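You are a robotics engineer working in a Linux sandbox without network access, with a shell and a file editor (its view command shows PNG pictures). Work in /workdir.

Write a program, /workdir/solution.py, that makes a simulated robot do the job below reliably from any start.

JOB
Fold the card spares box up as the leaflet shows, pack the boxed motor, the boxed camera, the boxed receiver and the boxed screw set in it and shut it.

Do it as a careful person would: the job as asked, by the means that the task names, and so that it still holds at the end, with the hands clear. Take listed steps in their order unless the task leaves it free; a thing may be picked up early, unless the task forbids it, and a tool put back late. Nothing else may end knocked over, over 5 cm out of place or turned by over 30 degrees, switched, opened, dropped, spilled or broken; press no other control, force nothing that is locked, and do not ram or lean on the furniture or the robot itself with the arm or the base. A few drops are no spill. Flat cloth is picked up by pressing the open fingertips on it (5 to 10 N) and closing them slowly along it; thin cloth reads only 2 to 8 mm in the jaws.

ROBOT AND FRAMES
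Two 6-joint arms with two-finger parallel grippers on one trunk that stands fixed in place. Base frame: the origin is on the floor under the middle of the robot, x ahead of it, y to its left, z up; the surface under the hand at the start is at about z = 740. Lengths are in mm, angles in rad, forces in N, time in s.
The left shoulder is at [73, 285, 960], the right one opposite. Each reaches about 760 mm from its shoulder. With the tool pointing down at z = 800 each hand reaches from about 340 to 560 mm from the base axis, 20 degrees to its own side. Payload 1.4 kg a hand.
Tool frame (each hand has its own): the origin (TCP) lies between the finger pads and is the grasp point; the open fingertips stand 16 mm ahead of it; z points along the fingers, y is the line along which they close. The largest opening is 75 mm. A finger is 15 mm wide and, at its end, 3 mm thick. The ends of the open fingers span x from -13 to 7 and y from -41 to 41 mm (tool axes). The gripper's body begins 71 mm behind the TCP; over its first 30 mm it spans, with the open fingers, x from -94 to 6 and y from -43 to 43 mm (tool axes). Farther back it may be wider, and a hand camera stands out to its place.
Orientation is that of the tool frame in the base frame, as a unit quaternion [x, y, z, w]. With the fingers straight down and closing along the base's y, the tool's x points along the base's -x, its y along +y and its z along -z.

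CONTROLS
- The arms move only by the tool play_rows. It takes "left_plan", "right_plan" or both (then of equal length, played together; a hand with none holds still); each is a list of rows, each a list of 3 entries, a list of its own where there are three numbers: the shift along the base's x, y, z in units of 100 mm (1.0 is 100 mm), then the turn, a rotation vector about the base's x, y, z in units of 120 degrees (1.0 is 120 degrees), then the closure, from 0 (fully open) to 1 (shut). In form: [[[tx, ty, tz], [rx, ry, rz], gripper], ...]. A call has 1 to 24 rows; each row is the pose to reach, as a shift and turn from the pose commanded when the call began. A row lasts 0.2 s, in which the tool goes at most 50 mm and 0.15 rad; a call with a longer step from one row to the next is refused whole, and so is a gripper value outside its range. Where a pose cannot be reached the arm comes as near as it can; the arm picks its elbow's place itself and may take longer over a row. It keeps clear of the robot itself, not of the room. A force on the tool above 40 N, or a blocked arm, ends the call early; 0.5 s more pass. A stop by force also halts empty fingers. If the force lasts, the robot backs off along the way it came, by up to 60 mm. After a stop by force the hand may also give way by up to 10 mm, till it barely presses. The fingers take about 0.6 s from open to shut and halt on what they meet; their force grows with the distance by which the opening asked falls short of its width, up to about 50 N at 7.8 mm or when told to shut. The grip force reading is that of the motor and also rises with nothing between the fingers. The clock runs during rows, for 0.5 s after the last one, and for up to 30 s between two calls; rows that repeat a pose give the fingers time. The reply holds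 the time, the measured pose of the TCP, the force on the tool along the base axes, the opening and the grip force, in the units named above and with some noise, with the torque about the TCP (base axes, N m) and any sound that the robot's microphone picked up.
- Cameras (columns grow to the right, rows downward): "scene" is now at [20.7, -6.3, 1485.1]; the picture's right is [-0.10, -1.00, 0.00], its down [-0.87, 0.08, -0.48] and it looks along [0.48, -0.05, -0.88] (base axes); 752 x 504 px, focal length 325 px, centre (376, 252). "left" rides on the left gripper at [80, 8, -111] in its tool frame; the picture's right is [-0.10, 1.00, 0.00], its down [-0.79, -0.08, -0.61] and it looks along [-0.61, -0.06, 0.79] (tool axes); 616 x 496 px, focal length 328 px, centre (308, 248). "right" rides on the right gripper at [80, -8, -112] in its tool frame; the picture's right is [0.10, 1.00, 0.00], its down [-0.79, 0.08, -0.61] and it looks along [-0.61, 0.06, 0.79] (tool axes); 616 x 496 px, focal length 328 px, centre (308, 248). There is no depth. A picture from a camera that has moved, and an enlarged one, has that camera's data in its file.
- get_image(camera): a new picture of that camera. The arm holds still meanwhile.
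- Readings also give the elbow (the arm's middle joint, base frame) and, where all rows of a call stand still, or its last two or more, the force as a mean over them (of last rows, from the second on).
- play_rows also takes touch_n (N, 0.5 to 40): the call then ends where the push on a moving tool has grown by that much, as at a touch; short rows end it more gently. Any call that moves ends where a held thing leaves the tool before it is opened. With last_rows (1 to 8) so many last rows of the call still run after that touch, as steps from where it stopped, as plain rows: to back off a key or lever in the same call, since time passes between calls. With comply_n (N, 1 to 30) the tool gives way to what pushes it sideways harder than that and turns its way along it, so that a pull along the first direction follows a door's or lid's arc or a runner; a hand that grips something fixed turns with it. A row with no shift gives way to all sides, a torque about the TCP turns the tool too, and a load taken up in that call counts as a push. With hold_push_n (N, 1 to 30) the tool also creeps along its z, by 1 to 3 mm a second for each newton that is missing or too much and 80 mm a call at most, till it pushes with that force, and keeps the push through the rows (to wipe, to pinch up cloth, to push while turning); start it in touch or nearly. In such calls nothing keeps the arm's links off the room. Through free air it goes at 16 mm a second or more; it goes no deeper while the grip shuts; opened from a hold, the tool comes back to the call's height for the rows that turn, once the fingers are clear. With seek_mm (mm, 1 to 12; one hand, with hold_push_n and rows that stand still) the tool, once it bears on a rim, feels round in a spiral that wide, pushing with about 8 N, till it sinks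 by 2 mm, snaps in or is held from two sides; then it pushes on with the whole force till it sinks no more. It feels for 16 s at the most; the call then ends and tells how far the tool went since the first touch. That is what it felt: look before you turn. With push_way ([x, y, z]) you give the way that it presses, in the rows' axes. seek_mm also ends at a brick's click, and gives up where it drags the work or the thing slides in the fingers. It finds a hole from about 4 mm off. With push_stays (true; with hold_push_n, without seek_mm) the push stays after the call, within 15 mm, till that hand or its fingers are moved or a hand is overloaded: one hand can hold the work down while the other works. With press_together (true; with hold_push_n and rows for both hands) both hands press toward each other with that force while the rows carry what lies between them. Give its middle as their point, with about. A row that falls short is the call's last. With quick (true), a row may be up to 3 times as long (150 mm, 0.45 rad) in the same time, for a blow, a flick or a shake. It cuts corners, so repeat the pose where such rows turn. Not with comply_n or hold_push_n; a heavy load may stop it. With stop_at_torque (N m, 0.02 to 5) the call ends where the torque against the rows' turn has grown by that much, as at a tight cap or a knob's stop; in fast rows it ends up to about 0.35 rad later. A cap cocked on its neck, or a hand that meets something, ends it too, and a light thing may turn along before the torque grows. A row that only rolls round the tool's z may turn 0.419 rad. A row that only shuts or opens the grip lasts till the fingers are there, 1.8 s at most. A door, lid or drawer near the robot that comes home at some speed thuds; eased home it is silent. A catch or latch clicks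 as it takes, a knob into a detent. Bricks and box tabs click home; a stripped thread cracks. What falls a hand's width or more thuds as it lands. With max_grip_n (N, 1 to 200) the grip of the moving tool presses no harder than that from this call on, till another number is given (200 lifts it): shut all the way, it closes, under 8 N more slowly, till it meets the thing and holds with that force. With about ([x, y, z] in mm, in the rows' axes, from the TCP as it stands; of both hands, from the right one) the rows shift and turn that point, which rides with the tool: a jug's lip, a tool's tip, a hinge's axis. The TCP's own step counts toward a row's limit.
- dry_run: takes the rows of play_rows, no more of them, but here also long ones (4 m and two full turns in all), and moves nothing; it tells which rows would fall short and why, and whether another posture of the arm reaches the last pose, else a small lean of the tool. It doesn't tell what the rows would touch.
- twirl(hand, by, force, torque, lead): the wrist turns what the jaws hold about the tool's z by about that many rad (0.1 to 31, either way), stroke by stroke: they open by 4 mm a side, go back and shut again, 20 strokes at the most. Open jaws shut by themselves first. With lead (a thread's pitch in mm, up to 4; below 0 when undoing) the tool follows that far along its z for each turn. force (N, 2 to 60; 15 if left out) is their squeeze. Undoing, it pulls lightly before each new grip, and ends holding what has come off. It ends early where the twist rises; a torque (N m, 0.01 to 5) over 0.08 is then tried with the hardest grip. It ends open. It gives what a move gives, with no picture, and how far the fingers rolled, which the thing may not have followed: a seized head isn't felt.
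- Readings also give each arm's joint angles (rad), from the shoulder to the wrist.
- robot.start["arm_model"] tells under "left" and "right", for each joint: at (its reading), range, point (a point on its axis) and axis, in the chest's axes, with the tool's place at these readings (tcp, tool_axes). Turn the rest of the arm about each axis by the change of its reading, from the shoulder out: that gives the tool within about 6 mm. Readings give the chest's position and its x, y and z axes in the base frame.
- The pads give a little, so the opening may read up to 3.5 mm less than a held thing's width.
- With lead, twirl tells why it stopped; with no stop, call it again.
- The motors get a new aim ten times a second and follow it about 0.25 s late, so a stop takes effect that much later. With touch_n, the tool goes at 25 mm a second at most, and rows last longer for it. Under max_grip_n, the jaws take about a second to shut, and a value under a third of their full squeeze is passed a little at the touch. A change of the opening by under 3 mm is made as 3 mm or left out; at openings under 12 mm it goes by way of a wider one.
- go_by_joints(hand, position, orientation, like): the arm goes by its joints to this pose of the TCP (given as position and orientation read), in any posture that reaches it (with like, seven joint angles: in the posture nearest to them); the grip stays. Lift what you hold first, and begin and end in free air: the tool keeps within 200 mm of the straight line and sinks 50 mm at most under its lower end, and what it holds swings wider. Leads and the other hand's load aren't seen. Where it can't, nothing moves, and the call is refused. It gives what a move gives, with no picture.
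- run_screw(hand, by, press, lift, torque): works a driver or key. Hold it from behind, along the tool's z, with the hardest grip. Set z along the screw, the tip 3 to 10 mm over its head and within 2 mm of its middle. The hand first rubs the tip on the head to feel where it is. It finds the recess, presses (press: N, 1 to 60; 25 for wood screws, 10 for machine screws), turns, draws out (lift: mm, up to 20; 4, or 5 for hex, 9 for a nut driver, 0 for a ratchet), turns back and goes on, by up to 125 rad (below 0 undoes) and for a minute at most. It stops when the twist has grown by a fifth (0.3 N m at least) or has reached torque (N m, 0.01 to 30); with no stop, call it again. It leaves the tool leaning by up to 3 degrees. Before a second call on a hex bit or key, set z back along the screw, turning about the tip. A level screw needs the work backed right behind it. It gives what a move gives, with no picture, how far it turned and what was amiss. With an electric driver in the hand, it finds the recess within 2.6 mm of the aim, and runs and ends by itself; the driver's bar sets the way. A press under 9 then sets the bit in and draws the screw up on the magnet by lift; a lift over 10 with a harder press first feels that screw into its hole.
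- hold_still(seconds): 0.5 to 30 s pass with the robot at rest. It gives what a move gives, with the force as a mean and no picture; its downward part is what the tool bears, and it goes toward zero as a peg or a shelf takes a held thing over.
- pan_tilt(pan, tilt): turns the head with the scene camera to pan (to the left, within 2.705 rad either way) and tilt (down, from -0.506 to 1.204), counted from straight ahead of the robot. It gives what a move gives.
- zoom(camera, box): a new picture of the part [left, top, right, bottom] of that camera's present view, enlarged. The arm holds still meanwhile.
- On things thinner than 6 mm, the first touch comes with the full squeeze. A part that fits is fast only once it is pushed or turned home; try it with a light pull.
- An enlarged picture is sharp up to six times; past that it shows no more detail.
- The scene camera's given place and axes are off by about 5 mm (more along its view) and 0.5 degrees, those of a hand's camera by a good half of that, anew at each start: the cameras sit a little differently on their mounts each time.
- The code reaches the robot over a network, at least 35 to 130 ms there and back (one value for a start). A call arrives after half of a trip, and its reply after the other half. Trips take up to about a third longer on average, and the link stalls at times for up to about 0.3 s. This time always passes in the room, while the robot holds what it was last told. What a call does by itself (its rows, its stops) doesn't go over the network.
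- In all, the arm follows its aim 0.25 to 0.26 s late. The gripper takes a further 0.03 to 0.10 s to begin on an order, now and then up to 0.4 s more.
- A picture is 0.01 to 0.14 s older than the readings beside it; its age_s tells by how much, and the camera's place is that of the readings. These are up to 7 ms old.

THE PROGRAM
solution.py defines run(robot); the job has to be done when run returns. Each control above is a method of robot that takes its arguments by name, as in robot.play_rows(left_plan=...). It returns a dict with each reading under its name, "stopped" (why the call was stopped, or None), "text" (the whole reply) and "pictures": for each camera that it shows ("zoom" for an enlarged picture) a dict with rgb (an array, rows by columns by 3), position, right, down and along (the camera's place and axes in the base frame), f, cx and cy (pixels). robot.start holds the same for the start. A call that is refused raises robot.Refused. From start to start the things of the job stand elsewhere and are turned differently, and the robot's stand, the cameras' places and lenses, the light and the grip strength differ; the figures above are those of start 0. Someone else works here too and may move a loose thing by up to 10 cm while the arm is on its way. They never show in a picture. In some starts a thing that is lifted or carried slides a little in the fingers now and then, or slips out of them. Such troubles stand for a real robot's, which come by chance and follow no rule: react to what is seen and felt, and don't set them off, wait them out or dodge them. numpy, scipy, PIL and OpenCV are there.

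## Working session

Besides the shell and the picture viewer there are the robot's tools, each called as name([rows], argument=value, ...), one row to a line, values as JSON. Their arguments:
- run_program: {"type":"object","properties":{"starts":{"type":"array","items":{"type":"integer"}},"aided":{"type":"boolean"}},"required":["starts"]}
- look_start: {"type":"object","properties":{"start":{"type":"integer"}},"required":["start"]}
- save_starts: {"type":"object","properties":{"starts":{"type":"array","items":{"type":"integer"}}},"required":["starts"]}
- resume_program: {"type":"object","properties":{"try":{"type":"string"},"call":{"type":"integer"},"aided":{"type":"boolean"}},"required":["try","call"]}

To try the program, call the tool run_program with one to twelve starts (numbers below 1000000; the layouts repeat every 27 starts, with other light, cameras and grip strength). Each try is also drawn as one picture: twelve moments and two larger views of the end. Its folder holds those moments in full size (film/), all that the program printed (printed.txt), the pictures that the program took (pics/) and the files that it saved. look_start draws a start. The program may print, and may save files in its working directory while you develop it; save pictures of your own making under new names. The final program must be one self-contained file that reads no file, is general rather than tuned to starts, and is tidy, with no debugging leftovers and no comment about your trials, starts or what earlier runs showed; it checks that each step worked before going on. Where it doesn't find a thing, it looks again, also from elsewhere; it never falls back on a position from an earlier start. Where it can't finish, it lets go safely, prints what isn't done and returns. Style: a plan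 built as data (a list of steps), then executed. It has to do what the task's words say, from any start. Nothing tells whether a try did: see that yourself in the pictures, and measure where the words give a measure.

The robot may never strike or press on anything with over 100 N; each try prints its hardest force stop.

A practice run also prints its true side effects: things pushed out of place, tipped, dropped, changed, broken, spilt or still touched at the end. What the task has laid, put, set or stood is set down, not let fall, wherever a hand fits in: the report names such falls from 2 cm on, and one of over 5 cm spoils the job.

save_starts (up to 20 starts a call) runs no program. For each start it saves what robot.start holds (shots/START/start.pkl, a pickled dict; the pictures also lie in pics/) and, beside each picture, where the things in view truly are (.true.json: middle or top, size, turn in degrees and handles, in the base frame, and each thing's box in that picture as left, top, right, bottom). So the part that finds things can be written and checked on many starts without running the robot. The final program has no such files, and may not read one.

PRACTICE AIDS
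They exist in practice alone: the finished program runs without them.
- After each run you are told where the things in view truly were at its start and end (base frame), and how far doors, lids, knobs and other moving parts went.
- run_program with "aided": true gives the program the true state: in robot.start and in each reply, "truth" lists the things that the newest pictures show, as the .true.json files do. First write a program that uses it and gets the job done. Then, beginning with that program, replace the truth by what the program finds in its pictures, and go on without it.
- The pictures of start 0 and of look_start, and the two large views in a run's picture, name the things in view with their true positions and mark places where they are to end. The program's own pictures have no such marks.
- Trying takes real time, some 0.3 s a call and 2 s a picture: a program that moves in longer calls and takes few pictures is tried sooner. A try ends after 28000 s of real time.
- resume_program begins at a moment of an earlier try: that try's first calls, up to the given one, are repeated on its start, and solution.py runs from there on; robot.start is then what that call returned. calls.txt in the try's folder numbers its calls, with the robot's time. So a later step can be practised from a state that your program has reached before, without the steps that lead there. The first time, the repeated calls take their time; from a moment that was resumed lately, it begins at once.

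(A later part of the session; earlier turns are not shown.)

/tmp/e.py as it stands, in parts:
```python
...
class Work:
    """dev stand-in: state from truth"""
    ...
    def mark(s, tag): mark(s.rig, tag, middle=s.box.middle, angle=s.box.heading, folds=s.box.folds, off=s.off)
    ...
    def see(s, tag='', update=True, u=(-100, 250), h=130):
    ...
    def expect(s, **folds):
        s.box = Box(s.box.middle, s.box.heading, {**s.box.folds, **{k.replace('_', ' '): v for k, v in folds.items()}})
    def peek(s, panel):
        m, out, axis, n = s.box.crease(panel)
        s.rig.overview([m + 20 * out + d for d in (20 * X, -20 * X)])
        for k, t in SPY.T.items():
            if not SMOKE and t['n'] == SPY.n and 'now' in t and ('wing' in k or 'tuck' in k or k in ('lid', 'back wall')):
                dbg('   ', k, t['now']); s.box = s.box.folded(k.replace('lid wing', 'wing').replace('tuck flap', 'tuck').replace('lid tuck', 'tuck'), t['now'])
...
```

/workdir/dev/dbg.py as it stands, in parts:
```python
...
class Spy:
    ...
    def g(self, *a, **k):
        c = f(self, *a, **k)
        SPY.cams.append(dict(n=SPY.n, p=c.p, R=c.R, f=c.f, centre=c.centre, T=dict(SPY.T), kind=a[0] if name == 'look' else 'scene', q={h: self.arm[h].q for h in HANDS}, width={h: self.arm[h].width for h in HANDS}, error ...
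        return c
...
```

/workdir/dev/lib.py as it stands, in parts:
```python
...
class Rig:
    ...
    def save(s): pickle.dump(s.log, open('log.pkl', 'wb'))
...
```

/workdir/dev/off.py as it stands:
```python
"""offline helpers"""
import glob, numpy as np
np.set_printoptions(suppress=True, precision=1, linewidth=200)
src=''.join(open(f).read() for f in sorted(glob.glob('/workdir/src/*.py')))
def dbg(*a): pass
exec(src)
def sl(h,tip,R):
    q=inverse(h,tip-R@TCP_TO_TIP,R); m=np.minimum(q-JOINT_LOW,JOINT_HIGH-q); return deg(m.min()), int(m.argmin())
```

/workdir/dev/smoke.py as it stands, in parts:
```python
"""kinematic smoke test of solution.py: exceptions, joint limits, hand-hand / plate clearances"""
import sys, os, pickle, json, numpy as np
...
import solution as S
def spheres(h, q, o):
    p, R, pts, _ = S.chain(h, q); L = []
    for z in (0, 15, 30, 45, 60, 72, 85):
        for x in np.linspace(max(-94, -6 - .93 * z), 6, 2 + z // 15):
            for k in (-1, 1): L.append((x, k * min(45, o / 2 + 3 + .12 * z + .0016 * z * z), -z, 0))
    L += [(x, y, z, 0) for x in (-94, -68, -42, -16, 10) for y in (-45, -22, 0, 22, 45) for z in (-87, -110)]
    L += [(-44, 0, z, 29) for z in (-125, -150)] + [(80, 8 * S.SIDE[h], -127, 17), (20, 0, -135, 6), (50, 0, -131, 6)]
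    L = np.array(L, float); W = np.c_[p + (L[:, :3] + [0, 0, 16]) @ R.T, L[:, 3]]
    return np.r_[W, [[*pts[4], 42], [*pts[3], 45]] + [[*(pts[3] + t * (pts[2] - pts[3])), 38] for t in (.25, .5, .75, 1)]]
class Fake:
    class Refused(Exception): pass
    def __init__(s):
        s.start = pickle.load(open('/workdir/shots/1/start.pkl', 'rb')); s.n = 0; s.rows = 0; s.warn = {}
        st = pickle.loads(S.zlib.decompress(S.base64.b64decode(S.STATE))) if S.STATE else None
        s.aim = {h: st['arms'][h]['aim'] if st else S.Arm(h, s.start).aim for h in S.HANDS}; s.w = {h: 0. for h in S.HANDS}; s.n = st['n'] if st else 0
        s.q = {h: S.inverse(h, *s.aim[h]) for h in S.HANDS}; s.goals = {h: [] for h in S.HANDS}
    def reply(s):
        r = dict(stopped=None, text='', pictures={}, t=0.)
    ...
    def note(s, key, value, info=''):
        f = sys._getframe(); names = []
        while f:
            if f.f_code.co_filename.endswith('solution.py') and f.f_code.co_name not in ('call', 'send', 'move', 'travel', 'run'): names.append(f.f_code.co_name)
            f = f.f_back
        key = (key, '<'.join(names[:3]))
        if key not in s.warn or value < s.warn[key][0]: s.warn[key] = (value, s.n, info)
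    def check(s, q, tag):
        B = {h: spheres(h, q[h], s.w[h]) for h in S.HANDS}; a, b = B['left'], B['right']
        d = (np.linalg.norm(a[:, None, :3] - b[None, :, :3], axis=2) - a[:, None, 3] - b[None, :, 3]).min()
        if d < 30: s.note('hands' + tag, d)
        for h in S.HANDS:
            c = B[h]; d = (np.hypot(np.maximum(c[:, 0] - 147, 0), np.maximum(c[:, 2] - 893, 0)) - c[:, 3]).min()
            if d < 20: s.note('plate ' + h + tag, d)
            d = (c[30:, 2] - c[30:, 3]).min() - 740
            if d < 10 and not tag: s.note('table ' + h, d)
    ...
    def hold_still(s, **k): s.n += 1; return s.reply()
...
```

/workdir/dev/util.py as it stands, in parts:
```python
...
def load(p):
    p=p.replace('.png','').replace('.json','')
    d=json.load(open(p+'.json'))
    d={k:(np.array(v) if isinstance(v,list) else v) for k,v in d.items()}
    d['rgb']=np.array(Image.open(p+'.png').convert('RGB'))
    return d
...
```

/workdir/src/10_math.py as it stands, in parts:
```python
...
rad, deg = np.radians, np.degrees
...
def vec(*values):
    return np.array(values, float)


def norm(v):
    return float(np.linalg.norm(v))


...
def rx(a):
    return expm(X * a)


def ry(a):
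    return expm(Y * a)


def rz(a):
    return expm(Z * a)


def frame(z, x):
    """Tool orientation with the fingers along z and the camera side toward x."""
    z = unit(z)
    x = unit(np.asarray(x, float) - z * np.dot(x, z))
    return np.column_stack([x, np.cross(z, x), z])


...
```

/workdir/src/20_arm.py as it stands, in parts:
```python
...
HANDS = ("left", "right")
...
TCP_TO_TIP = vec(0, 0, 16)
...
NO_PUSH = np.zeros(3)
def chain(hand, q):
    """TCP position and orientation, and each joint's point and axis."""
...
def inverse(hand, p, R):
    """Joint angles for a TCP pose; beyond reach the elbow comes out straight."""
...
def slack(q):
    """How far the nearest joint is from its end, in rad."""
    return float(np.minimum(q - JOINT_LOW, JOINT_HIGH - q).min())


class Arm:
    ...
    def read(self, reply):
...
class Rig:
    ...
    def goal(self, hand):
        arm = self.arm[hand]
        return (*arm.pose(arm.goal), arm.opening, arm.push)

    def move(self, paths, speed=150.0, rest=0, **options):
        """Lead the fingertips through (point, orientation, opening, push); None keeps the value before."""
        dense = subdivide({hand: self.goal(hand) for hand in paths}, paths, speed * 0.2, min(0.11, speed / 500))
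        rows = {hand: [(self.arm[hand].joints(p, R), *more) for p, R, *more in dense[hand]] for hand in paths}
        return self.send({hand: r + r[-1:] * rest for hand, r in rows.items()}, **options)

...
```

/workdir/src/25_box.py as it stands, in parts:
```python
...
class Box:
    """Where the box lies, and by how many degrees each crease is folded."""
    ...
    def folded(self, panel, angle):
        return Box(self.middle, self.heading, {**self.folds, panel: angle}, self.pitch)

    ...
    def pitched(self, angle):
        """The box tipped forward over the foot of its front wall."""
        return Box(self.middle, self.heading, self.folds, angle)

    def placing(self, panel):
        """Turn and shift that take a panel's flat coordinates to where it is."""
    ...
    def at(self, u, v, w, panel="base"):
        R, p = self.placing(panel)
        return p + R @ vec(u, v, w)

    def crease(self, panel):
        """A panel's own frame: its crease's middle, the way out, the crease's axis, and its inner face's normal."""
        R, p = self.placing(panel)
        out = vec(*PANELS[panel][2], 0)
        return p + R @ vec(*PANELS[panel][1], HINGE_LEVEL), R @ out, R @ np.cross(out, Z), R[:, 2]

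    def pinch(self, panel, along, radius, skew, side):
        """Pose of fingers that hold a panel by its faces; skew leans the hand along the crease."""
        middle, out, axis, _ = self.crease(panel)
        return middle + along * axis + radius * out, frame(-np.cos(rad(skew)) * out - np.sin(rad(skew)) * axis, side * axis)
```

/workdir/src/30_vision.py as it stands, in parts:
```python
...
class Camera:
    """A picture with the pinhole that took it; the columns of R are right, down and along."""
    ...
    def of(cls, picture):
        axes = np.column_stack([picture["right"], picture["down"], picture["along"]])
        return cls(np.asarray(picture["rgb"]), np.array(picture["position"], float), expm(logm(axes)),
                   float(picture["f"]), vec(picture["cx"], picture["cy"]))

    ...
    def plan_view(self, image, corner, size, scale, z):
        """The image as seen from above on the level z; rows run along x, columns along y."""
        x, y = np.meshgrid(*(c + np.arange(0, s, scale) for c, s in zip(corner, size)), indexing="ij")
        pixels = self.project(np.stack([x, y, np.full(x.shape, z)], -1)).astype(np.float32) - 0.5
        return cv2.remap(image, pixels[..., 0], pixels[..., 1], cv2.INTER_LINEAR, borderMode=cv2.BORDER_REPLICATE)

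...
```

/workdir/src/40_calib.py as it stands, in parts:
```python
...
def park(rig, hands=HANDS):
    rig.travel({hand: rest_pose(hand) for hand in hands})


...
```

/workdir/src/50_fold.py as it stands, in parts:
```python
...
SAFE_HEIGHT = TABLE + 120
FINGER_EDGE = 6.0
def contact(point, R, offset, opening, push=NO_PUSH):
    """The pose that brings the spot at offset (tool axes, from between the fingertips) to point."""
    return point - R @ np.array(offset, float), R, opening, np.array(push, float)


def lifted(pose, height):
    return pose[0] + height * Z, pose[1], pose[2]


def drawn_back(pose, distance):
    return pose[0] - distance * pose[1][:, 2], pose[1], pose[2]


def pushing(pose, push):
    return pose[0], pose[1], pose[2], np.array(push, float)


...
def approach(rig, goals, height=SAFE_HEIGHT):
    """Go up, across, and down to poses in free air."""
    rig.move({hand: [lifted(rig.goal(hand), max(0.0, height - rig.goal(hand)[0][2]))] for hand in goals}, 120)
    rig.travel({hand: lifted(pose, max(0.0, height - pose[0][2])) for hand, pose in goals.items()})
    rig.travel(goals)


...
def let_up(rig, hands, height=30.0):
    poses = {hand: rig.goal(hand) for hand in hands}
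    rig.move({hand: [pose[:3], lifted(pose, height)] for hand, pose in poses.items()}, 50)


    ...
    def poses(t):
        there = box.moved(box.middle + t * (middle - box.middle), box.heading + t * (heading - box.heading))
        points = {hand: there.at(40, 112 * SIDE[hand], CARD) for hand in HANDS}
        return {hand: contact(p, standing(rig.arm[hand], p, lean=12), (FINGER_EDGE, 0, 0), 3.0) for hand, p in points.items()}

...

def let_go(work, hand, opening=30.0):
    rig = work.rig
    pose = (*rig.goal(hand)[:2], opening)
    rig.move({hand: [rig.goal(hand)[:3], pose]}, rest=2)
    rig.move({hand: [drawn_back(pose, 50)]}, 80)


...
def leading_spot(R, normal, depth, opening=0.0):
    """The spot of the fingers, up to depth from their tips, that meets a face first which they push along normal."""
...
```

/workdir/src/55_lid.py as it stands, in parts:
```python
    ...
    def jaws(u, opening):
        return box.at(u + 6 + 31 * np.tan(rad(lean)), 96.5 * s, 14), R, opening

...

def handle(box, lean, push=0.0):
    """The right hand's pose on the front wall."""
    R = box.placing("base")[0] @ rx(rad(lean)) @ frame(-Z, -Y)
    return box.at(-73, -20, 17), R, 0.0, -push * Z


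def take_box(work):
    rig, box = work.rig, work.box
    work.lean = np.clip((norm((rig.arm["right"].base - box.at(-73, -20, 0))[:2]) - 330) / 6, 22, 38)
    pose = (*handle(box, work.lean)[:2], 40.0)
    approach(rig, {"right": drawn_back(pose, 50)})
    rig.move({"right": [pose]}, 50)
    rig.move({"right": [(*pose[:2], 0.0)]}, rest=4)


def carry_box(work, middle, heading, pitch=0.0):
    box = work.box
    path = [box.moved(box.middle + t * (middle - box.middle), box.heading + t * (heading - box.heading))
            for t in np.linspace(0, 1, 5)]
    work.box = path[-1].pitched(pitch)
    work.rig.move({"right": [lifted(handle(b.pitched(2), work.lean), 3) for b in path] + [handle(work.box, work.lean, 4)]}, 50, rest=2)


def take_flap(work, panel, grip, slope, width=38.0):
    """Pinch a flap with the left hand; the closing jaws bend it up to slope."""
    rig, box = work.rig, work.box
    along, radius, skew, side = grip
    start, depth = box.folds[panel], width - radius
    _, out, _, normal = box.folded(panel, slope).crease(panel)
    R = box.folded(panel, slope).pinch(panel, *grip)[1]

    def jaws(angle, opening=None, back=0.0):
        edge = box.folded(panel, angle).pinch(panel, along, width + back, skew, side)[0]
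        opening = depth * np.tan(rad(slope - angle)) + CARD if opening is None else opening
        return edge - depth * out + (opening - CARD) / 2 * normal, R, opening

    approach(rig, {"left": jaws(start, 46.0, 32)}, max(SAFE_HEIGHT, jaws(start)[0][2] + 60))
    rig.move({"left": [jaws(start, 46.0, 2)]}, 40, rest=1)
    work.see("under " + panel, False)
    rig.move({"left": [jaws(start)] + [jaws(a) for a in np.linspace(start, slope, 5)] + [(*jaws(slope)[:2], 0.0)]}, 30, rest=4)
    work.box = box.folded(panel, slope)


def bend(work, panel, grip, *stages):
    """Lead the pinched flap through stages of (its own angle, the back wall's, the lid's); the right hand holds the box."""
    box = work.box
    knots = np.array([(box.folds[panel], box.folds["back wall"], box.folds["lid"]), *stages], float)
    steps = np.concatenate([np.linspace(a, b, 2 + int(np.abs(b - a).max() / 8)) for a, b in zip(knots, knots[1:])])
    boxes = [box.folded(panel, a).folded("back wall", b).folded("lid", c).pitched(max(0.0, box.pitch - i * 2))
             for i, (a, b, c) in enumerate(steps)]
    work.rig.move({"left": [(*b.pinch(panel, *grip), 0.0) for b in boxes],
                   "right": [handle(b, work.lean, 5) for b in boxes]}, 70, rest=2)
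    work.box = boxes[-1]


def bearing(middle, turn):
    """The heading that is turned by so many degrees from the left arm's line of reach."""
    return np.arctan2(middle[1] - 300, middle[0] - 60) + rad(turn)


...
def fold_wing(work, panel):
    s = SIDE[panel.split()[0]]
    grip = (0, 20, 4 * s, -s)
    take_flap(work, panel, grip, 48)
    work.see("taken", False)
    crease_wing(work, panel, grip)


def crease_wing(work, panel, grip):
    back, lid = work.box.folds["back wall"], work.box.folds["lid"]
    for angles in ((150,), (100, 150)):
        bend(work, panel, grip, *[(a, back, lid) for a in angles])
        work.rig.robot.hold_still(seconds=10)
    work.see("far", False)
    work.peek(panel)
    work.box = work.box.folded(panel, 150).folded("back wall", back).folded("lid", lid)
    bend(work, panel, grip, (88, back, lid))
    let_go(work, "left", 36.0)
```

View /workdir/pics/m.png

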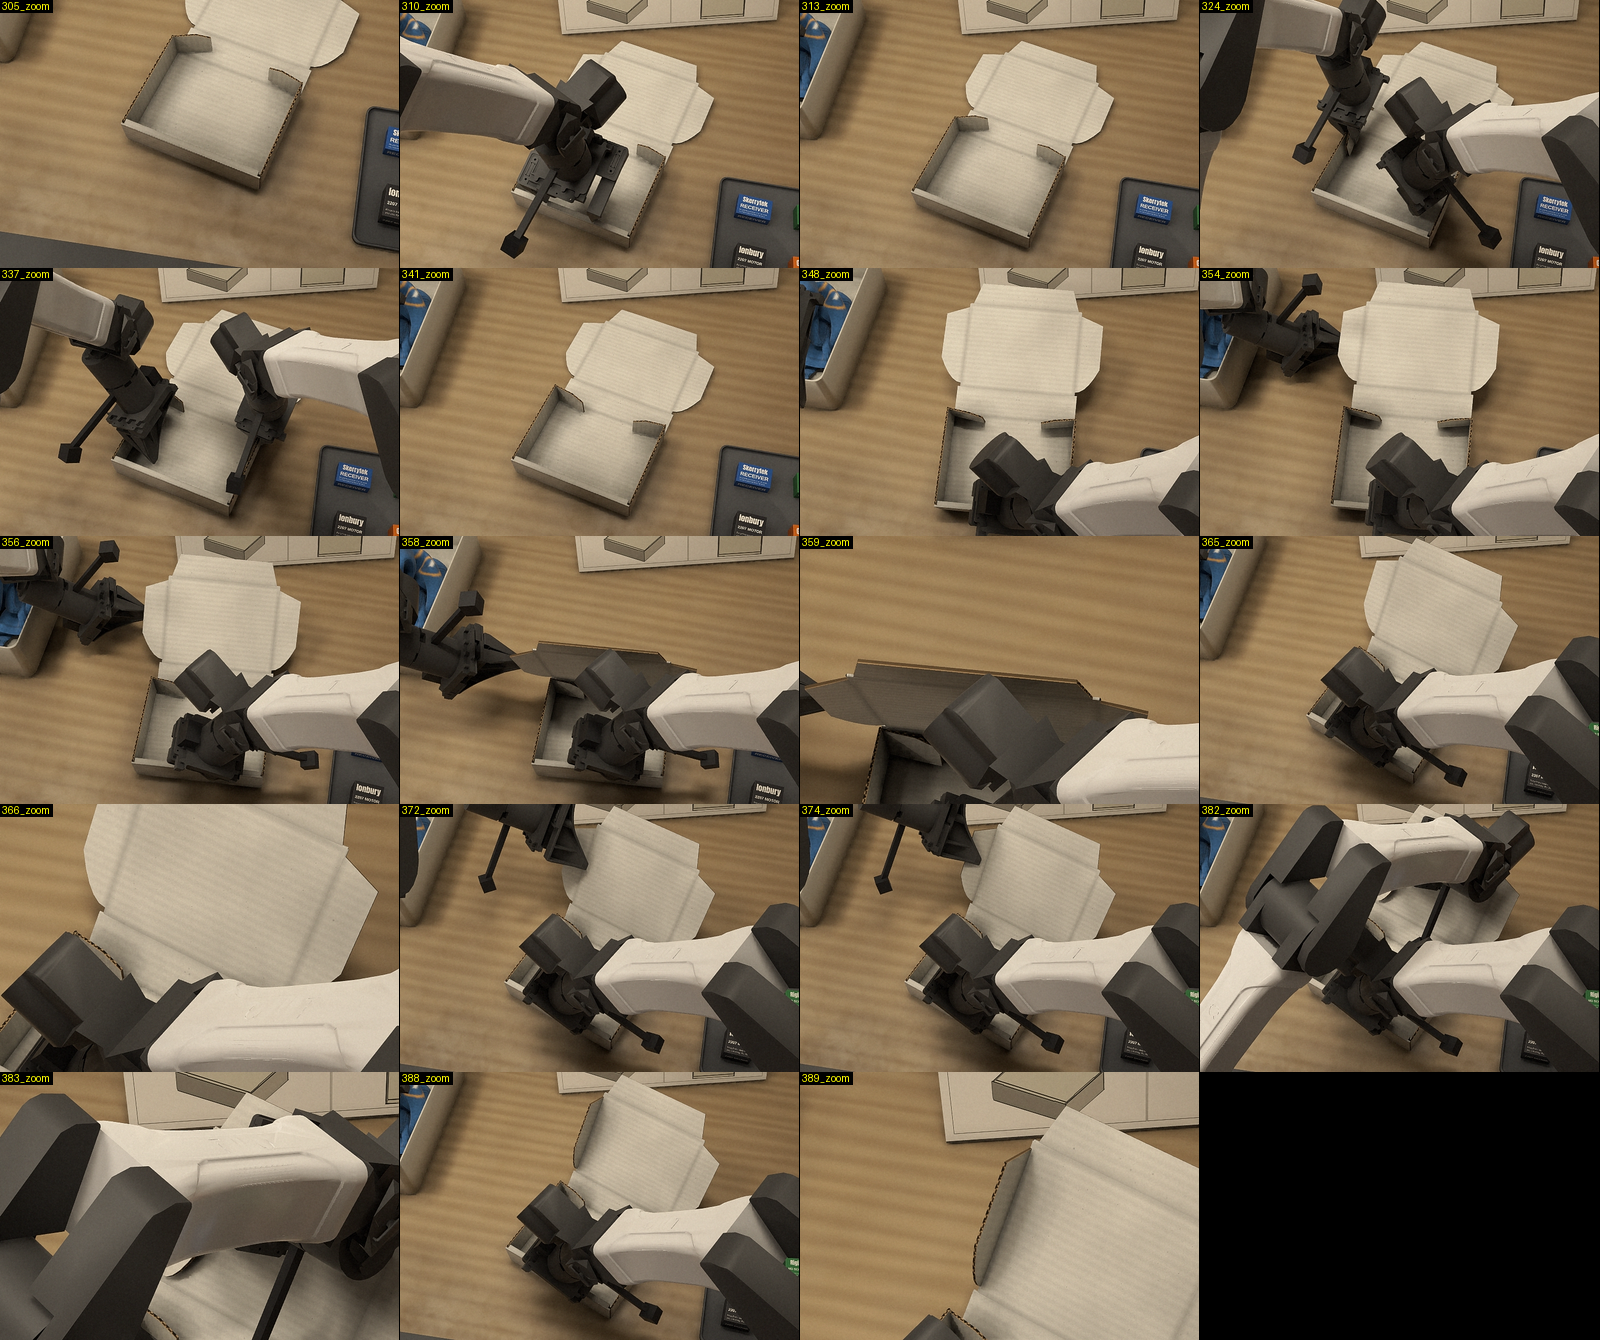

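```bash
cd /workdir
cat >> src/55_lid.py <<'E'


def fold_tuck(work):
    grip, back, lid = (-20, 20, -45, -1), work.box.folds["back wall"], work.box.folds["lid"]
    take_flap(work, "tuck", grip, 35)
    work.see("taken", False)
    bend(work, "tuck", grip, (85, back - 6, lid), (135, back - 6, lid))
    work.rig.robot.hold_still(seconds=3)
    work.see("far", False)
    bend(work, "tuck", grip, (75, back, lid))
    let_go(work, "left", 36.0)


def shut_lid(work):
    rig, box = work.rig, work.box

    def state(total, tuck=box.folds["tuck"]):
        back = min(89.0, total - np.interp(total, (45, 100), (box.folds["lid"], 12)))
        return box.folded("back wall", back).folded("lid", total - back).folded("tuck", tuck)

    def pusher(total, force, gap=0.0, extra=NO_PUSH):
        there = state(total)
        normal = there.crease("lid")[3]
        R = box.R @ rz(rad(np.interp(total, (50, 100), (14, 0)))) @ rx(-rad(np.interp(total, (100, 150), (48, 25)))) @ frame(-Z, -Y)
        share = np.interp(total, (85, 100), (0, 1))
        edge = contact(there.at(228, 93.2, -gap, "lid"), R, (FINGER_EDGE, 8 * np.sign(R[:, 1] @ -box.R[:, 0]), -45), 0.0)[0]
        face = contact(there.at(228, 55, -gap, "lid"), R, leading_spot(R, normal, 5), 0.0)[0]
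        return edge + share * (face - edge), R, 0.0, force * normal + extra

    R = box.R @ ry(-rad(35)) @ rx(rad(25)) @ frame(-Z, -Y)

    def helper(point, normal, force):
        return contact(point, R, leading_spot(R, normal, 5), 0.0, force * normal)

    def tucker(total, tuck, force, gap=0.0):
        there = state(total, tuck)
        return helper(there.at(291, -30, -gap, "tuck"), there.crease("tuck")[3], force)

    start = box.folds["back wall"] + box.folds["lid"]
    stop = helper(box.at(-79, -30, 30), box.R[:, 0], 0)
    under = pusher(start, 0, 14)
    approach(rig, {"right": drawn_back(stop, 10), "left": (under[0] + 55 * box.R[:, 1], *under[1:3])}, under[0][2] + 60)
    rig.move({"right": [stop], "left": [under]}, 40)
    for totals in ((start, 60, 75, 90, 100), (110, 120, 130), (138, 146), (152, 158)):
        rig.move({"left": [pusher(t, np.interp(t, (start, 95, 110), (0, 2, 2.7)), 0, -np.interp(t, (70, 95, 130), (0, 1.2, 0)) * Z) for t in totals],
                  "right": [pushing(stop, np.interp(t, (start, 95, 120, 160), (0, 1.5, 1.5, 0)) * box.R[:, 0]) for t in totals]}, 50, rest=2)
        work.see("total %d" % totals[-1], False)
    work.mark("low")
    clear = tucker(158, 55, 0, 10)
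    rig.move({"right": [drawn_back(stop, 30), drawn_back(clear, 25), clear]}, 50)
    rig.move({"right": [tucker(158, a, f) for a, f in ((65, 0), (85, 1.5), (105, 3.5))],
              "left": [pusher(158, f, 0, -h * box.R[:, 0]) for f, h in ((2.7, 0), (3, 0.7), (3.5, 1.5))]}, 25, rest=3)
    work.see("tucked", False)
    work.peek("tuck")
    rig.move({"right": [tucker(t, 103, 3.5) for t in (163, 168)],
              "left": [pusher(t, 4, 0, -1.5 * box.R[:, 0]) for t in (163, 168)]}, 25, rest=3)
    work.see("in", False)
    pose = rig.goal("right")
    rig.move({"right": [drawn_back(pose, 40)]}, 50)
    rig.move({"left": [pusher(174, 6), pusher(180, 8), pusher(180, 18)]}, 25, rest=4)
    work.see("home", False)
    let_up(rig, HANDS, 80)
    work.box = state(180, 90)
E
cat > dev/e4.py <<'E'
def experiment(rig, st):
    ONLY[:] = ['back wall', 'lid', 'wing', 'tuck']
    w = Work(rig, st); w.lean = 30
    fold_wing(w, 'right wing'); park(rig, ['left']); w.see('right wing'); w.peek('right wing'); w.mark('rwing')
    m = vec(345, 55); carry_box(w, m, bearing(m, 37)); w.see('moved')
    fold_tuck(w); let_go(w, 'right', 40); park(rig); w.see('tuck'); w.peek('tuck'); w.peek('left wing'); w.peek('right wing'); w.mark('open')
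    shut_lid(w); park(rig); w.see('shut'); rig.robot.hold_still(seconds=10); w.see('shut'); w.mark('shut')
E
dev/go dev/e4.py 038 lwing
```

```text
hands -45 call 334 approach<take_flap<fold_wing 
limit left j3 -7 call 333 approach<take_flap<fold_wing [433.   9. 922.]
limit left j2 -10 call 333 approach<take_flap<fold_wing [437. -10. 911.]
hands aim -51 call 334 approach<take_flap<fold_wing 
limit left j2 -10 call 335 take_flap<fold_wing<experiment [455. -47. 842.]
hands -47 call 337 take_flap<fold_wing<experiment 
hands aim -55 call 337 take_flap<fold_wing<experiment 
limit left j2 -10 call 339 bend<crease_wing<fold_wing [466. -40. 854.]
hands -57 call 339 bend<crease_wing<fold_wing 
hands aim -54 call 339 bend<crease_wing<fold_wing 
hands -0 call 349 let_go<crease_wing<fold_wing 
hands aim -12 call 349 let_go<crease_wing<fold_wing 
hands -25 call 350 park<experiment 
hands aim -17 call 350 park<experiment 
limit left j3 -12 call 356 approach<take_flap<fold_tuck [500. 126. 962.]
limit left j2 -10 call 356 approach<take_flap<fold_tuck [503.  97. 939.]
limit left j2 -10 call 358 take_flap<fold_tuck<experiment [512.  74. 896.]
limit left j2 -10 call 362 bend<fold_tuck<experiment [513.  70. 890.]
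plate right -8 call 378 approach<shut_lid<experiment 
plate right aim -13 call 378 approach<shut_lid<experiment 
plate right -12 call 382 shut_lid<experiment 
plate right aim -18 call 386 shut_lid<experiment 
hands aim 26 call 389 shut_lid<experiment 
plate right 3 call 397 let_up<shut_lid<experiment 
plate right aim 1 call 397 let_up<shut_lid<experiment 
smoke ok 402 calls 466 rowsresume 038_start1 332
```

```bash
cd /workdir; cat >> dev/off.py <<'E'
import sys as _s, types as _t
_m=_t.ModuleType('solution'); _m.__dict__.update(globals()); _s.modules['solution']=_m; S=_m
_src=open('/workdir/dev/smoke.py').read(); exec(_src[_src.index('def spheres'):_src.index('class Fake')])
def ik(h,pose):
    p=pose[0]-pose[1]@TCP_TO_TIP; q=inverse(h,p,pose[1]); s=deg(slack(q))
    return q,(s if norm(chain(h,q)[0]-p)<1 else -10-norm(chain(h,q)[0]-p)/3)
def margins(poses):
    """poses: {hand: pose} -> (slack deg, hands mm, plate mm, table mm)"""
    B={};s=99;pl=99;tb=99
    for h,p in poses.items():
        q,m=ik(h,p); s=min(s,m); c=B[h]=spheres(h,q,p[2] if len(p)>2 else 0)
        pl=min(pl,(np.hypot(np.maximum(c[:,0]-147,0),np.maximum(c[:,2]-893,0))-c[:,3]).min()); tb=min(tb,(c[30:,2]-c[30:,3]).min()-740)
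    d=199
    if len(B)==2:
        a,b=B['left'],B['right']; d=(np.linalg.norm(a[:,None,:3]-b[None,:,:3],axis=2)-a[:,None,3]-b[None,:,3]).min()
    return np.array([s,d,pl,tb])
def worst(L): return np.min([margins(p) for p in L],0)
def merit(m): return min(m[0],(m[1]-15)*.7,m[2]*.8,m[3])
E
cat > /tmp/s3.py <<'E'
exec(open('/workdir/dev/off.py').read())
from scipy.optimize import differential_evolution as de
def hold(box,v,lean): return box.at(-73,v,17), box.placing('base')[0]@rx(rad(lean))@frame(-Z,-Y),0
def ev(x,panel,a0,a1,y):
    X0,off,pitch,v,lean,sk,B1,side,al=x; mid=(X0,y); box=Box(mid,bearing(mid,off),pitch=pitch).folded('lid',3); L=[]
    for t in (0,.25,.5,.75,1):
        b=box.folded('back wall',44+(B1-44)*min(1,2*t)).folded(panel,a0+t*(a1-a0)); p=b.pinch(panel,al,20,sk,np.sign(side))
        L.append({'left':(*p,0),'right':hold(b,v,lean)})
        if t==0: L.append({'left':(p[0]+32*b.folded(panel,0).crease(panel)[1]+50*Z,p[1],46),'right':hold(b,v,lean)})
    return worst(L)
for panel,a0,a1,sk,al in (('right wing',48,150,(-40,40),(-1,1)),):
  for y in (100,160,230):
    r=de(lambda x:-merit(ev(x,panel,a0,a1,y)),[(345,400),(-20,45),(0,15),(-70,60),(15,45),sk,(20,70),(-1,1),al],maxiter=14,popsize=7,seed=1,polish=False)
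    print(panel,y,r.x,ev(r.x,panel,a0,a1,y))
E
time python3 /tmp/s3.py
```

```text
right wing 100 [382.2  -9.7  14.6 -61.   39.5 -22.4  46.4   0.4  -0.7] [18.3 36.8 15.8 48.4]
right wing 160 [377.6   2.1  13.  -24.4  43.9  -7.   25.4   0.7  -1. ] [25.5 50.3 42.4 37.6]
right wing 230 [349.8  -4.5  14.2 -28.1  23.6 -13.   28.6   0.8  -0.8] [28.  62.1 38.3 64.7]
real	0m46.373s
user	0m46.450s
sys	0m0.076s
```

```bash
cd /workdir; cat > /tmp/pv.py <<'E'
exec(open('/workdir/dev/off.py').read())
import pickle,json
from PIL import Image, ImageDraw
ims=[]
for s in (0,1,10,18,21,23):
    st=pickle.load(open('/workdir/shots/%d/start.pkl'%s,'rb')); c=Camera.of(st['pictures']['scene'])
    v=c.plan_view(c.rgb,vec(50,-550),(1000,1300),2.5,740)[::-1,::-1]
    im=Image.fromarray(v.copy()); d=ImageDraw.Draw(im)
    for x in range(100,1050,100): d.line([0,(1050-x)/2.5,8,(1050-x)/2.5],fill='red'); d.text((9,(1050-x)/2.5-5),str(x),fill='yellow')
    for y in range(-500,750,100): d.line([(750-y)/2.5,392,(750-y)/2.5,400],fill='red'); d.text(((750-y)/2.5-9,381),str(y),fill='yellow')
    d.text((250,2),'start %d'%s,fill='red'); ims.append(np.array(im))
Image.fromarray(np.vstack([np.hstack(ims[:3]),np.hstack(ims[3:])])).save('/workdir/pics/m.png')
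E
python3 /tmp/pv.py
```

```text
(no output)
```

View /workdir/pics/m.png

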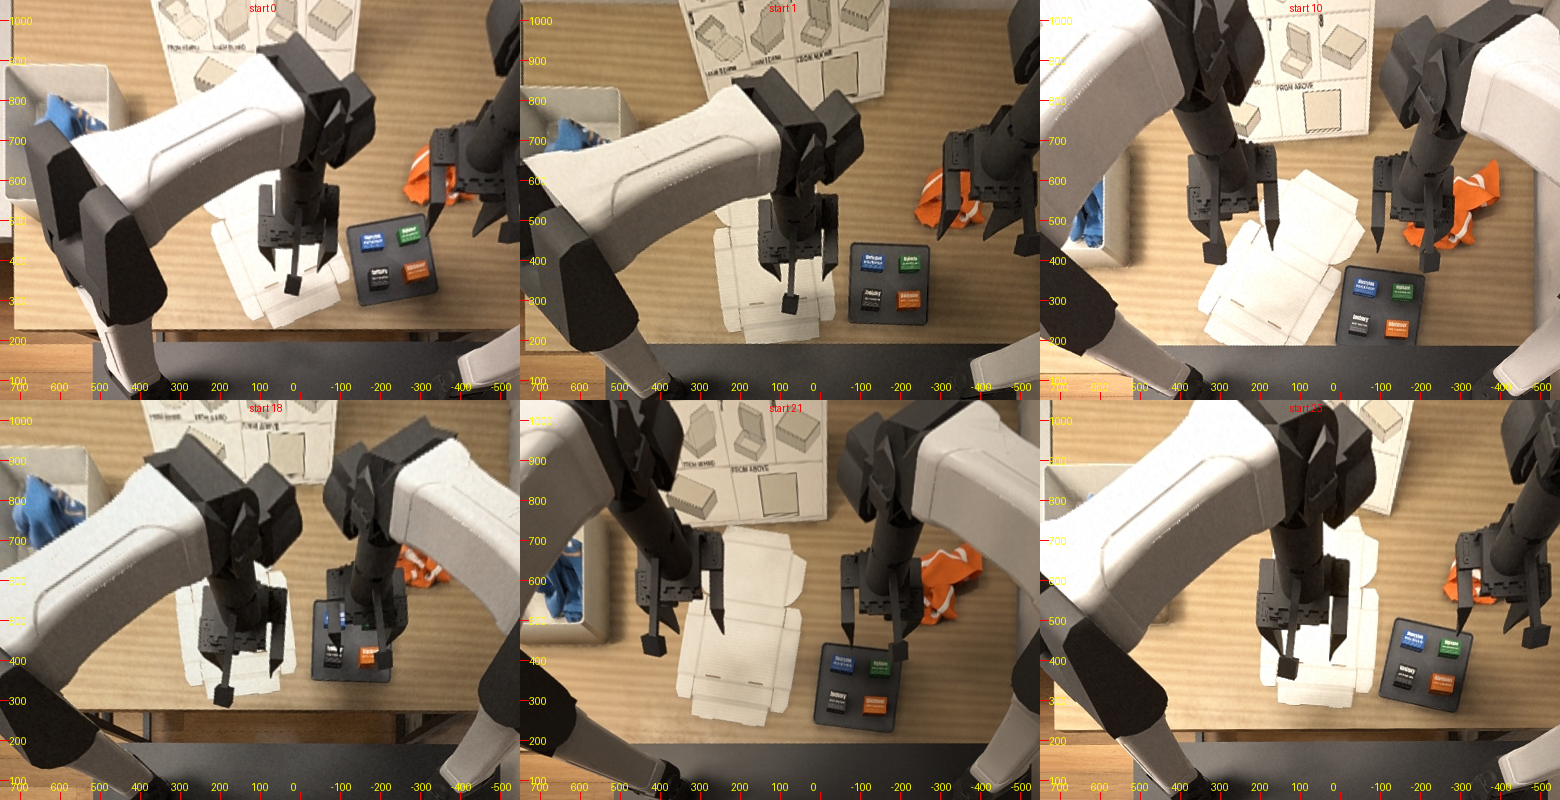

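```bash
cd /workdir; python3 - <<'E'
s=open('/tmp/s3.py').read()
s=s[:s.index('for panel,a0')]+'''
import itertools
def f(panel,a0,a1,y,**k):
    d=dict(X0=365,off=0,pitch=12,v=-30,lean=40,sk=0,B1=44,side=1,al=0); d.update(k); return ev(list(d.values()),panel,a0,a1,y)
def grid(panel,a0,a1,y,fixed,**g):
    R=[]
    for vals in itertools.product(*g.values()):
        k=dict(zip(g,vals)); m=np.min([f(panel,a0,a1,y,**{**fixed,**k,'X0':X0}) for X0 in (345,372)],0); R.append((merit(m),k,m))
    R.sort(key=lambda r:-r[0])
    for r in R[:3]: print(panel,'%.0f'%r[0],r[1],r[2])
grid('right wing',48,150,165,dict(side=1),off=(-6,0,6),pitch=(0,7,14),sk=(-20,-10,0),B1=(25,35,44))
grid('left wing',48,150,165,dict(side=-1),off=(0,8,16),pitch=(0,7,14),sk=(0,10,20),B1=(30,44))
grid('tuck',35,135,165,dict(side=-1,al=-20),off=(25,35,45),pitch=(0,7,14),sk=(-55,-45,-30),B1=(20,30,44))
'''
open('/tmp/s4.py','w').write(s)
E
time python3 /tmp/s4.py
```

```text
right wing 16 {'off': 0, 'pitch': 7, 'sk': -10, 'B1': 35} [17.6 37.4 28.3 47. ]
right wing 12 {'off': 6, 'pitch': 14, 'sk': -10, 'B1': 25} [13.  54.3 14.4 47.1]
right wing 12 {'off': 6, 'pitch': 14, 'sk': -10, 'B1': 35} [13.  45.4 14.4 47.1]
left wing 24 {'off': 0, 'pitch': 0, 'sk': 0, 'B1': 30} [23.9 57.2 45.  45.9]
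left wing 23 {'off': 0, 'pitch': 7, 'sk': 0, 'B1': 30} [22.6 68.5 28.3 47. ]
left wing 22 {'off': 8, 'pitch': 0, 'sk': 0, 'B1': 30} [22.4 66.2 53.1 45.9]
tuck 7 {'off': 45, 'pitch': 7, 'sk': -55, 'B1': 20} [  6.7 142.1  75.3  47. ]
tuck 6 {'off': 35, 'pitch': 14, 'sk': -55, 'B1': 20} [  5.8 133.   49.1  47.1]
tuck 0 {'off': 45, 'pitch': 14, 'sk': -55, 'B1': 20} [  0.1 143.8  59.9  47.1]
real	0m6.546s
user	0m6.539s
sys	0m0.073s
```

```bash
cd /workdir; python3 - <<'E'
s=open('/tmp/s4.py').read()
s=s[:s.index("grid('right wing'")].replace("for X0 in (345,372)","for X0 in XS").replace("+50*Z","+25*Z")+'''
XS=(330,345)
for y in (165,200):
  grid('tuck',45,135,y,dict(side=-1,al=-20),off=(25,35,45),pitch=(0,7,14),sk=(-55,-45,-35),B1=(20,32,44))
XS=(345,365)
for y in (165,200):
  grid('right wing',50,150,y,dict(side=1),off=(-4,0,4),pitch=(4,8),sk=(-14,-8,0),B1=(28,36),lean=(36,44))
'''
open('/tmp/s5.py','w').write(s)
E
time python3 /tmp/s5.py
```

```text
tuck 13 {'off': 35, 'pitch': 0, 'sk': -55, 'B1': 20} [ 13.1 130.3  68.3  45.9]
tuck 13 {'off': 45, 'pitch': 0, 'sk': -35, 'B1': 20} [12.8 92.5 75.5 45.9]
tuck 12 {'off': 35, 'pitch': 7, 'sk': -55, 'B1': 20} [ 12.3 130.9  51.2  47. ]
tuck 15 {'off': 35, 'pitch': 0, 'sk': -55, 'B1': 20} [ 14.7 129.   72.4  45.9]
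tuck 11 {'off': 35, 'pitch': 0, 'sk': -45, 'B1': 20} [ 11.5 104.8  72.4  45.9]
tuck 11 {'off': 35, 'pitch': 7, 'sk': -55, 'B1': 20} [ 10.5 129.5  55.7  47. ]
right wing 19 {'off': 4, 'pitch': 8, 'sk': -8, 'B1': 28, 'lean': 44} [26.3 46.1 24.1 37.1]
right wing 19 {'off': 4, 'pitch': 4, 'sk': -8, 'B1': 28, 'lean': 44} [21.4 41.7 35.3 36.6]
right wing 17 {'off': 4, 'pitch': 8, 'sk': -8, 'B1': 36, 'lean': 44} [25.9 39.7 24.1 37.1]
right wing 25 {'off': 4, 'pitch': 8, 'sk': -8, 'B1': 28, 'lean': 44} [26.9 50.1 32.7 37.1]
right wing 25 {'off': 0, 'pitch': 4, 'sk': -8, 'B1': 28, 'lean': 44} [26.9 50.1 38.2 36.6]
right wing 24 {'off': 0, 'pitch': 8, 'sk': -14, 'B1': 36, 'lean': 36} [24.2 48.9 37.2 56.8]
real	0m8.792s
user	0m8.845s
sys	0m0.072s
```

```bash
cd /workdir; python3 - <<'E'
s=open('src/55_lid.py').read()
s=s.replace('''    work.lean = np.clip((norm((rig.arm["right"].base - box.at(-73, -20, 0))[:2]) - 330) / 6, 22, 38)
''','').replace('def handle(box, lean, push=0.0)','def handle(box, push=0.0)').replace('rx(rad(lean)) @ frame(-Z, -Y)\n    return box.at(-73, -20, 17)','rx(rad(37)) @ frame(-Z, -Y)\n    return box.at(-73, -25, 17)').replace(', work.lean','')
s=s.replace("grip = (0, 20, 4 * s, -s)\n    take_flap(work, panel, grip, 48)","grip = (0, 20, min(0, 10 * s), -s)\n    take_flap(work, panel, grip, 50)")
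s=s.replace('''    back, lid = work.box.folds["back wall"], work.box.folds["lid"]
    for angles in ((150,), (100, 150)):
        bend(work, panel, grip, *[(a, back, lid) for a in angles])
        work.rig.robot.hold_still(seconds=10)
    work.see("far", False)
    work.peek(panel)
    work.box = work.box.folded(panel, 150).folded("back wall", back).folded("lid", lid)
''','''    back, lid = work.box.folds["back wall"], work.box.folds["lid"]
    for angles in ((100, 150), (100, 150)):
        bend(work, panel, grip, *[(a, 30, lid) for a in angles])
        work.rig.robot.hold_still(seconds=10)
    work.see("far", False)
''')
s=s.replace(".pitched(max(0.0, box.pitch - i * 2))\n             for i, (a, b, c) in enumerate(steps)]"," for a, b, c in steps]")
s=s.replace('''    work.rig.move({"left": [(*b.pinch(panel, *grip), 0.0) for b in boxes],
                   "right": [handle(b, 5) for b in boxes]}, 70, rest=2)''','''    work.rig.move({"left": [(*b.pinch(panel, *grip), 0.0) for b in boxes]}, 70, rest=2)''')
s=s.replace("max(SAFE_HEIGHT, jaws(start)[0][2] + 60))","max(SAFE_HEIGHT, jaws(start)[0][2] + 25))")
s=s.replace("(-20, 20, -45, -1)","(-20, 20, -55, -1)").replace('take_flap(work, "tuck", grip, 35)','take_flap(work, "tuck", grip, 45)').replace("(85, back - 6, lid), (135, back - 6, lid)","(90, 22, lid), (135, 22, lid)").replace("(75, back, lid)","(75, back - 6, lid)")
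s=s.replace("R = box.R @ ry(-rad(35)) @ rx(rad(25)) @ frame(-Z, -Y)","R = box.R @ ry(-rad(18)) @ rx(rad(33)) @ frame(-Z, -Y)")
open('src/55_lid.py','w').write(s)
E
cat > dev/e4.py <<'E'
def experiment(rig, st):
    ONLY[:] = ['back wall', 'lid', 'wing', 'tuck']
    w = Work(rig, st); w.expect(left_wing=88); let_go(w, 'right', 40); w.see('free'); take_box(w)
    m = vec(355, 195); carry_box(w, m, bearing(m, 2), 3); w.see('moved')
    fold_wing(w, 'right wing'); park(rig, ['left']); w.expect(right_wing=88)
    m = vec(338, 195); carry_box(w, m, bearing(m, 35)); w.see('moved'); w.mark('wings')
    fold_tuck(w); park(rig, ['left']); m = vec(360, 55); carry_box(w, m, rad(0)); let_go(w, 'right', 40); park(rig); w.see('tuck'); w.peek('tuck'); w.peek('left wing'); w.peek('right wing'); w.mark('open')
    shut_lid(w); park(rig); w.see('shut'); rig.robot.hold_still(seconds=10); w.see('shut'); w.mark('shut')
E
dev/go dev/e4.py 038 lwing
```

```text
hands 4 call 344 approach<take_flap<fold_wing 
hands aim 16 call 344 approach<take_flap<fold_wing 
hands 14 call 345 take_flap<fold_wing<experiment 
hands 9 call 358 let_go<crease_wing<fold_wing 
hands aim 21 call 358 let_go<crease_wing<fold_wing 
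hands 5 call 359 park<experiment 
limit left j5 3 call 388 shut_lid<experiment [572. 111. 806.]
hands aim 12 call 397 shut_lid<experiment 
smoke ok 410 calls 519 rowsresume 038_start1 332
```

```bash
cd /workdir; python3 - <<'E'
s=open('dev/smoke.py').read()
s=s.replace('''        d = (np.linalg.norm(a[:, None, :3] - b[None, :, :3], axis=2) - a[:, None, 3] - b[None, :, 3]).min()
        if d < 30: s.note('hands' + tag, d)''','''        D = np.linalg.norm(a[:, None, :3] - b[None, :, :3], axis=2) - a[:, None, 3] - b[None, :, 3]; d = D.min()
        nm = lambda i: ['fa4', 'fa3', 'fa2', 'fa1', 'pitchlink', 'wrist', 'stalk', 'stalk', 'cam', 'cyl', 'cyl'][len(a) - 1 - i] if len(a) - 1 - i < 11 else 'body' if len(a) - 1 - i < 61 else 'finger'
        if d < 25: s.note('hands' + tag, d, '/'.join(map(nm, np.unravel_index(D.argmin(), D.shape))))''')
open('dev/smoke.py','w').write(s)
E
sed -i 's/carry_box(w, m, bearing(m, 2), 3)/carry_box(w, m, bearing(m, 3), 9)/' dev/e4.py; dev/go dev/e4.py 038 lwing
```

```text
hands 18 call 343 approach<take_flap<fold_wing cam/pitchlink
hands 9 call 358 let_go<crease_wing<fold_wing cam/wrist
hands aim 22 call 358 let_go<crease_wing<fold_wing cam/wrist
hands 7 call 359 park<experiment cam/wrist
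limit left j5 3 call 388 shut_lid<experiment [572. 111. 806.]
hands aim 12 call 397 shut_lid<experiment cam/body
smoke ok 410 calls 520 rowsresume 038_start1 332
```

```bash
cd /workdir; python3 - <<'E'
s=open('src/50_fold.py').read()
s=s.replace('''def let_go(work, hand, opening=30.0):''','''def let_go(work, hand, opening=30.0, distance=50.0):''').replace("rig.move({hand: [drawn_back(pose, 50)]}, 80)","rig.move({hand: [drawn_back(pose, distance), lifted(drawn_back(pose, distance), 45)]}, 80)")
open('src/50_fold.py','w').write(s)
s=open('src/55_lid.py').read()
s=s.replace('''    bend(work, panel, grip, (88, back, lid))
    let_go(work, "left", 36.0)''','''    bend(work, panel, grip, (90, back - 6, lid))
    let_go(work, "left", 36.0, 24)''')
s=s.replace("(100, 150), (48, 25)","(100, 150), (48, 34)").replace("there.at(228, 55, -gap","there.at(228, 60, -gap").replace("there.at(291, -30,","there.at(291, -45,").replace("box.at(-79, -30, 30)","box.at(-79, -20, 30)")
open('src/55_lid.py','w').write(s)
E
dev/go dev/e4.py 038 lwing
```

```text
hands 18 call 343 approach<take_flap<fold_wing cam/pitchlink
limit left j3 0 call 363 approach<take_flap<fold_tuck [563. 270. 906.]
limit left j2 -10 call 363 approach<take_flap<fold_tuck [572. 266. 900.]
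limit left j3 3 call 365 take_flap<fold_tuck<experiment [571. 264. 891.]
limit left j5 3 call 388 shut_lid<experiment [581. 111. 793.]
smoke ok 410 calls 529 rowsresume 038_start1 332
```

```bash
cd /workdir; sed -i 's/carry_box(w, m, bearing(m, 35))/carry_box(w, m, bearing(m, 37), 9)/' dev/e4.py; dev/go dev/e4.py 038 lwing
```

```text
hands 18 call 343 approach<take_flap<fold_wing cam/pitchlink
limit left j5 3 call 388 shut_lid<experiment [581. 111. 793.]
smoke ok 410 calls 532 rowsresume 038_start1 332
```

resume_program(try="038_start1", call=332, aided=true)

```text
start 1: the program ran to its end; ended at 891 s after 79 calls; force stops 0; side effects: none; picture: runs/039_start1/film.png
truly, at the start (base frame, mm): card spares box middle [364.0, 94.0, 741.0], turned -83.0 degrees; boxed motor middle [292.0, -143.0, 759.0], turned -96.0 degrees; card spares box inside top [366.0, 94.0, 743.0], turned -83.0 degrees; boxed camera middle [289.0, -233.0, 758.0], turned -88.0 degrees; boxed receiver middle [384.0, -148.0, 754.0], turned -96.0 degrees; boxed screw set middle [381.0, -238.0, 755.0], turned -88.0 degrees; card spares box right front ear middle [277.0, -36.0, 741.0], turned to -0.0 degrees (shut 90.0, open 0.0); card spares box front wall middle [266.0, 82.0, 741.0], turned to -0.0 degrees (shut 90.0, open 0.0); card spares box wall top middle [240.0, 79.0, 741.0], turned to -0.0 degrees (shut 90.0, open 0.0); card spares box inner wall middle [215.0, 76.0, 741.0], turned to 0.0 degrees (shut 90.0, open 0.0); card spares box right side middle [378.0, -24.0, 741.0], turned to 0.0 degrees (shut 90.0, open 0.0); card spares box left front ear middle [249.0, 200.0, 741.0], turned to -0.0 degrees (shut 90.0, open 0.0); order tray middle [337.0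, -191.0, 745.0], turned -92.0 degrees; card spares box left side middle [350.0, 212.0, 741.0], turned to 0.0 degrees (shut 90.0, open 0.0); card spares box right back ear middle [476.0, -12.0, 741.0], turned to 0.0 degrees (shut 90.0, open 0.0); card spares box back wall middle [463.0, 106.0, 741.0], turned to -0.0 degrees (shut 90.0, open 0.0)
truly, at the end (base frame, mm): card spares box middle [207.0, 11.0, 741.0], turned -43.0 degrees; boxed motor middle [287.0, -159.0, 759.0], turned -92.0 degrees; card spares box inside top [209.0, 12.0, 743.0], turned -43.0 degrees; boxed camera middle [290.0, -249.0, 758.0], turned -84.0 degrees; boxed receiver middle [378.0, -158.0, 754.0], turned -91.0 degrees; boxed screw set middle [382.0, -248.0, 755.0], turned -84.0 degrees; card spares box lid flap middle [346.0, 157.0, 881.0], turned to 63.6 degrees (shut 90.0, open 0.0); card spares box left lid wing middle [244.0, 188.0, 821.0], turned to 78.7 degrees (shut 90.0, open 0.0); card spares box lid middle [321.0, 130.0, 808.0], turned to 37.3 degrees (shut 90.0, open 0.0); order tray middle [334.0, -204.0, 745.0], turned -88.0 degrees; card spares box right lid wing middle [380.0, 59.0, 821.0], turned to 89.8 degrees (shut 90.0, open 0.0); card spares box left back ear middle [203.0, 111.0, 765.0], turned to 97.6 degrees (shut 90.0, open 0.0); landing pad middle [557.0, -363.0, 764.0], its own corners [[566.0, -369.0, 741.0], [483.0, -275.0, 750.0], [546.0, -312.0, 830.0], [661.0, -477.0, 741.0]], 19% lying open; card spares box back wall middle [275.0, 82.0, 747.0], turned to 14.1 degrees (shut 90.0, open 0.0); card spares box left side middle [137.0, 77.0, 764.0], turned to 88.5 degrees (shut 90.0, open 0.0); card spares box right side middle [278.0, -56.0, 764.0],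 turned to 88.8 degrees (shut 90.0, open 0.0)
truly, parts that move: card spares box right front ear turns from 90 (shut) to 0 (open) degrees: -0 at the start, -0 to -0 on the way, -0 at the end; card spares box front wall turns from 90 (shut) to 0 (open) degrees: -0 at the start, -0 to 90.5 on the way, 89.5 at the end; card spares box wall top turns from 90 (shut) to 0 (open) degrees: -0 at the start, -0 to 80.6 on the way, 76.9 at the end; card spares box inner wall turns from 90 (shut) to 0 (open) degrees: 0 at the start, 0 to 104.5 on the way, 101.9 at the end; card spares box right side turns from 90 (shut) to 0 (open) degrees: 0 at the start, 0 to 88.8 on the way, 88.8 at the end; card spares box left front ear turns from 90 (shut) to 0 (open) degrees: -0 at the start, -0 to -0 on the way, -0 at the end; card spares box left side turns from 90 (shut) to 0 (open) degrees: 0 at the start, 0 to 88.9 on the way, 88.5 at the end; card spares box right back ear turns from 90 (shut) to 0 (open) degrees: 0 at the start, 0 to 172 on the way, 98.6 at the end
```

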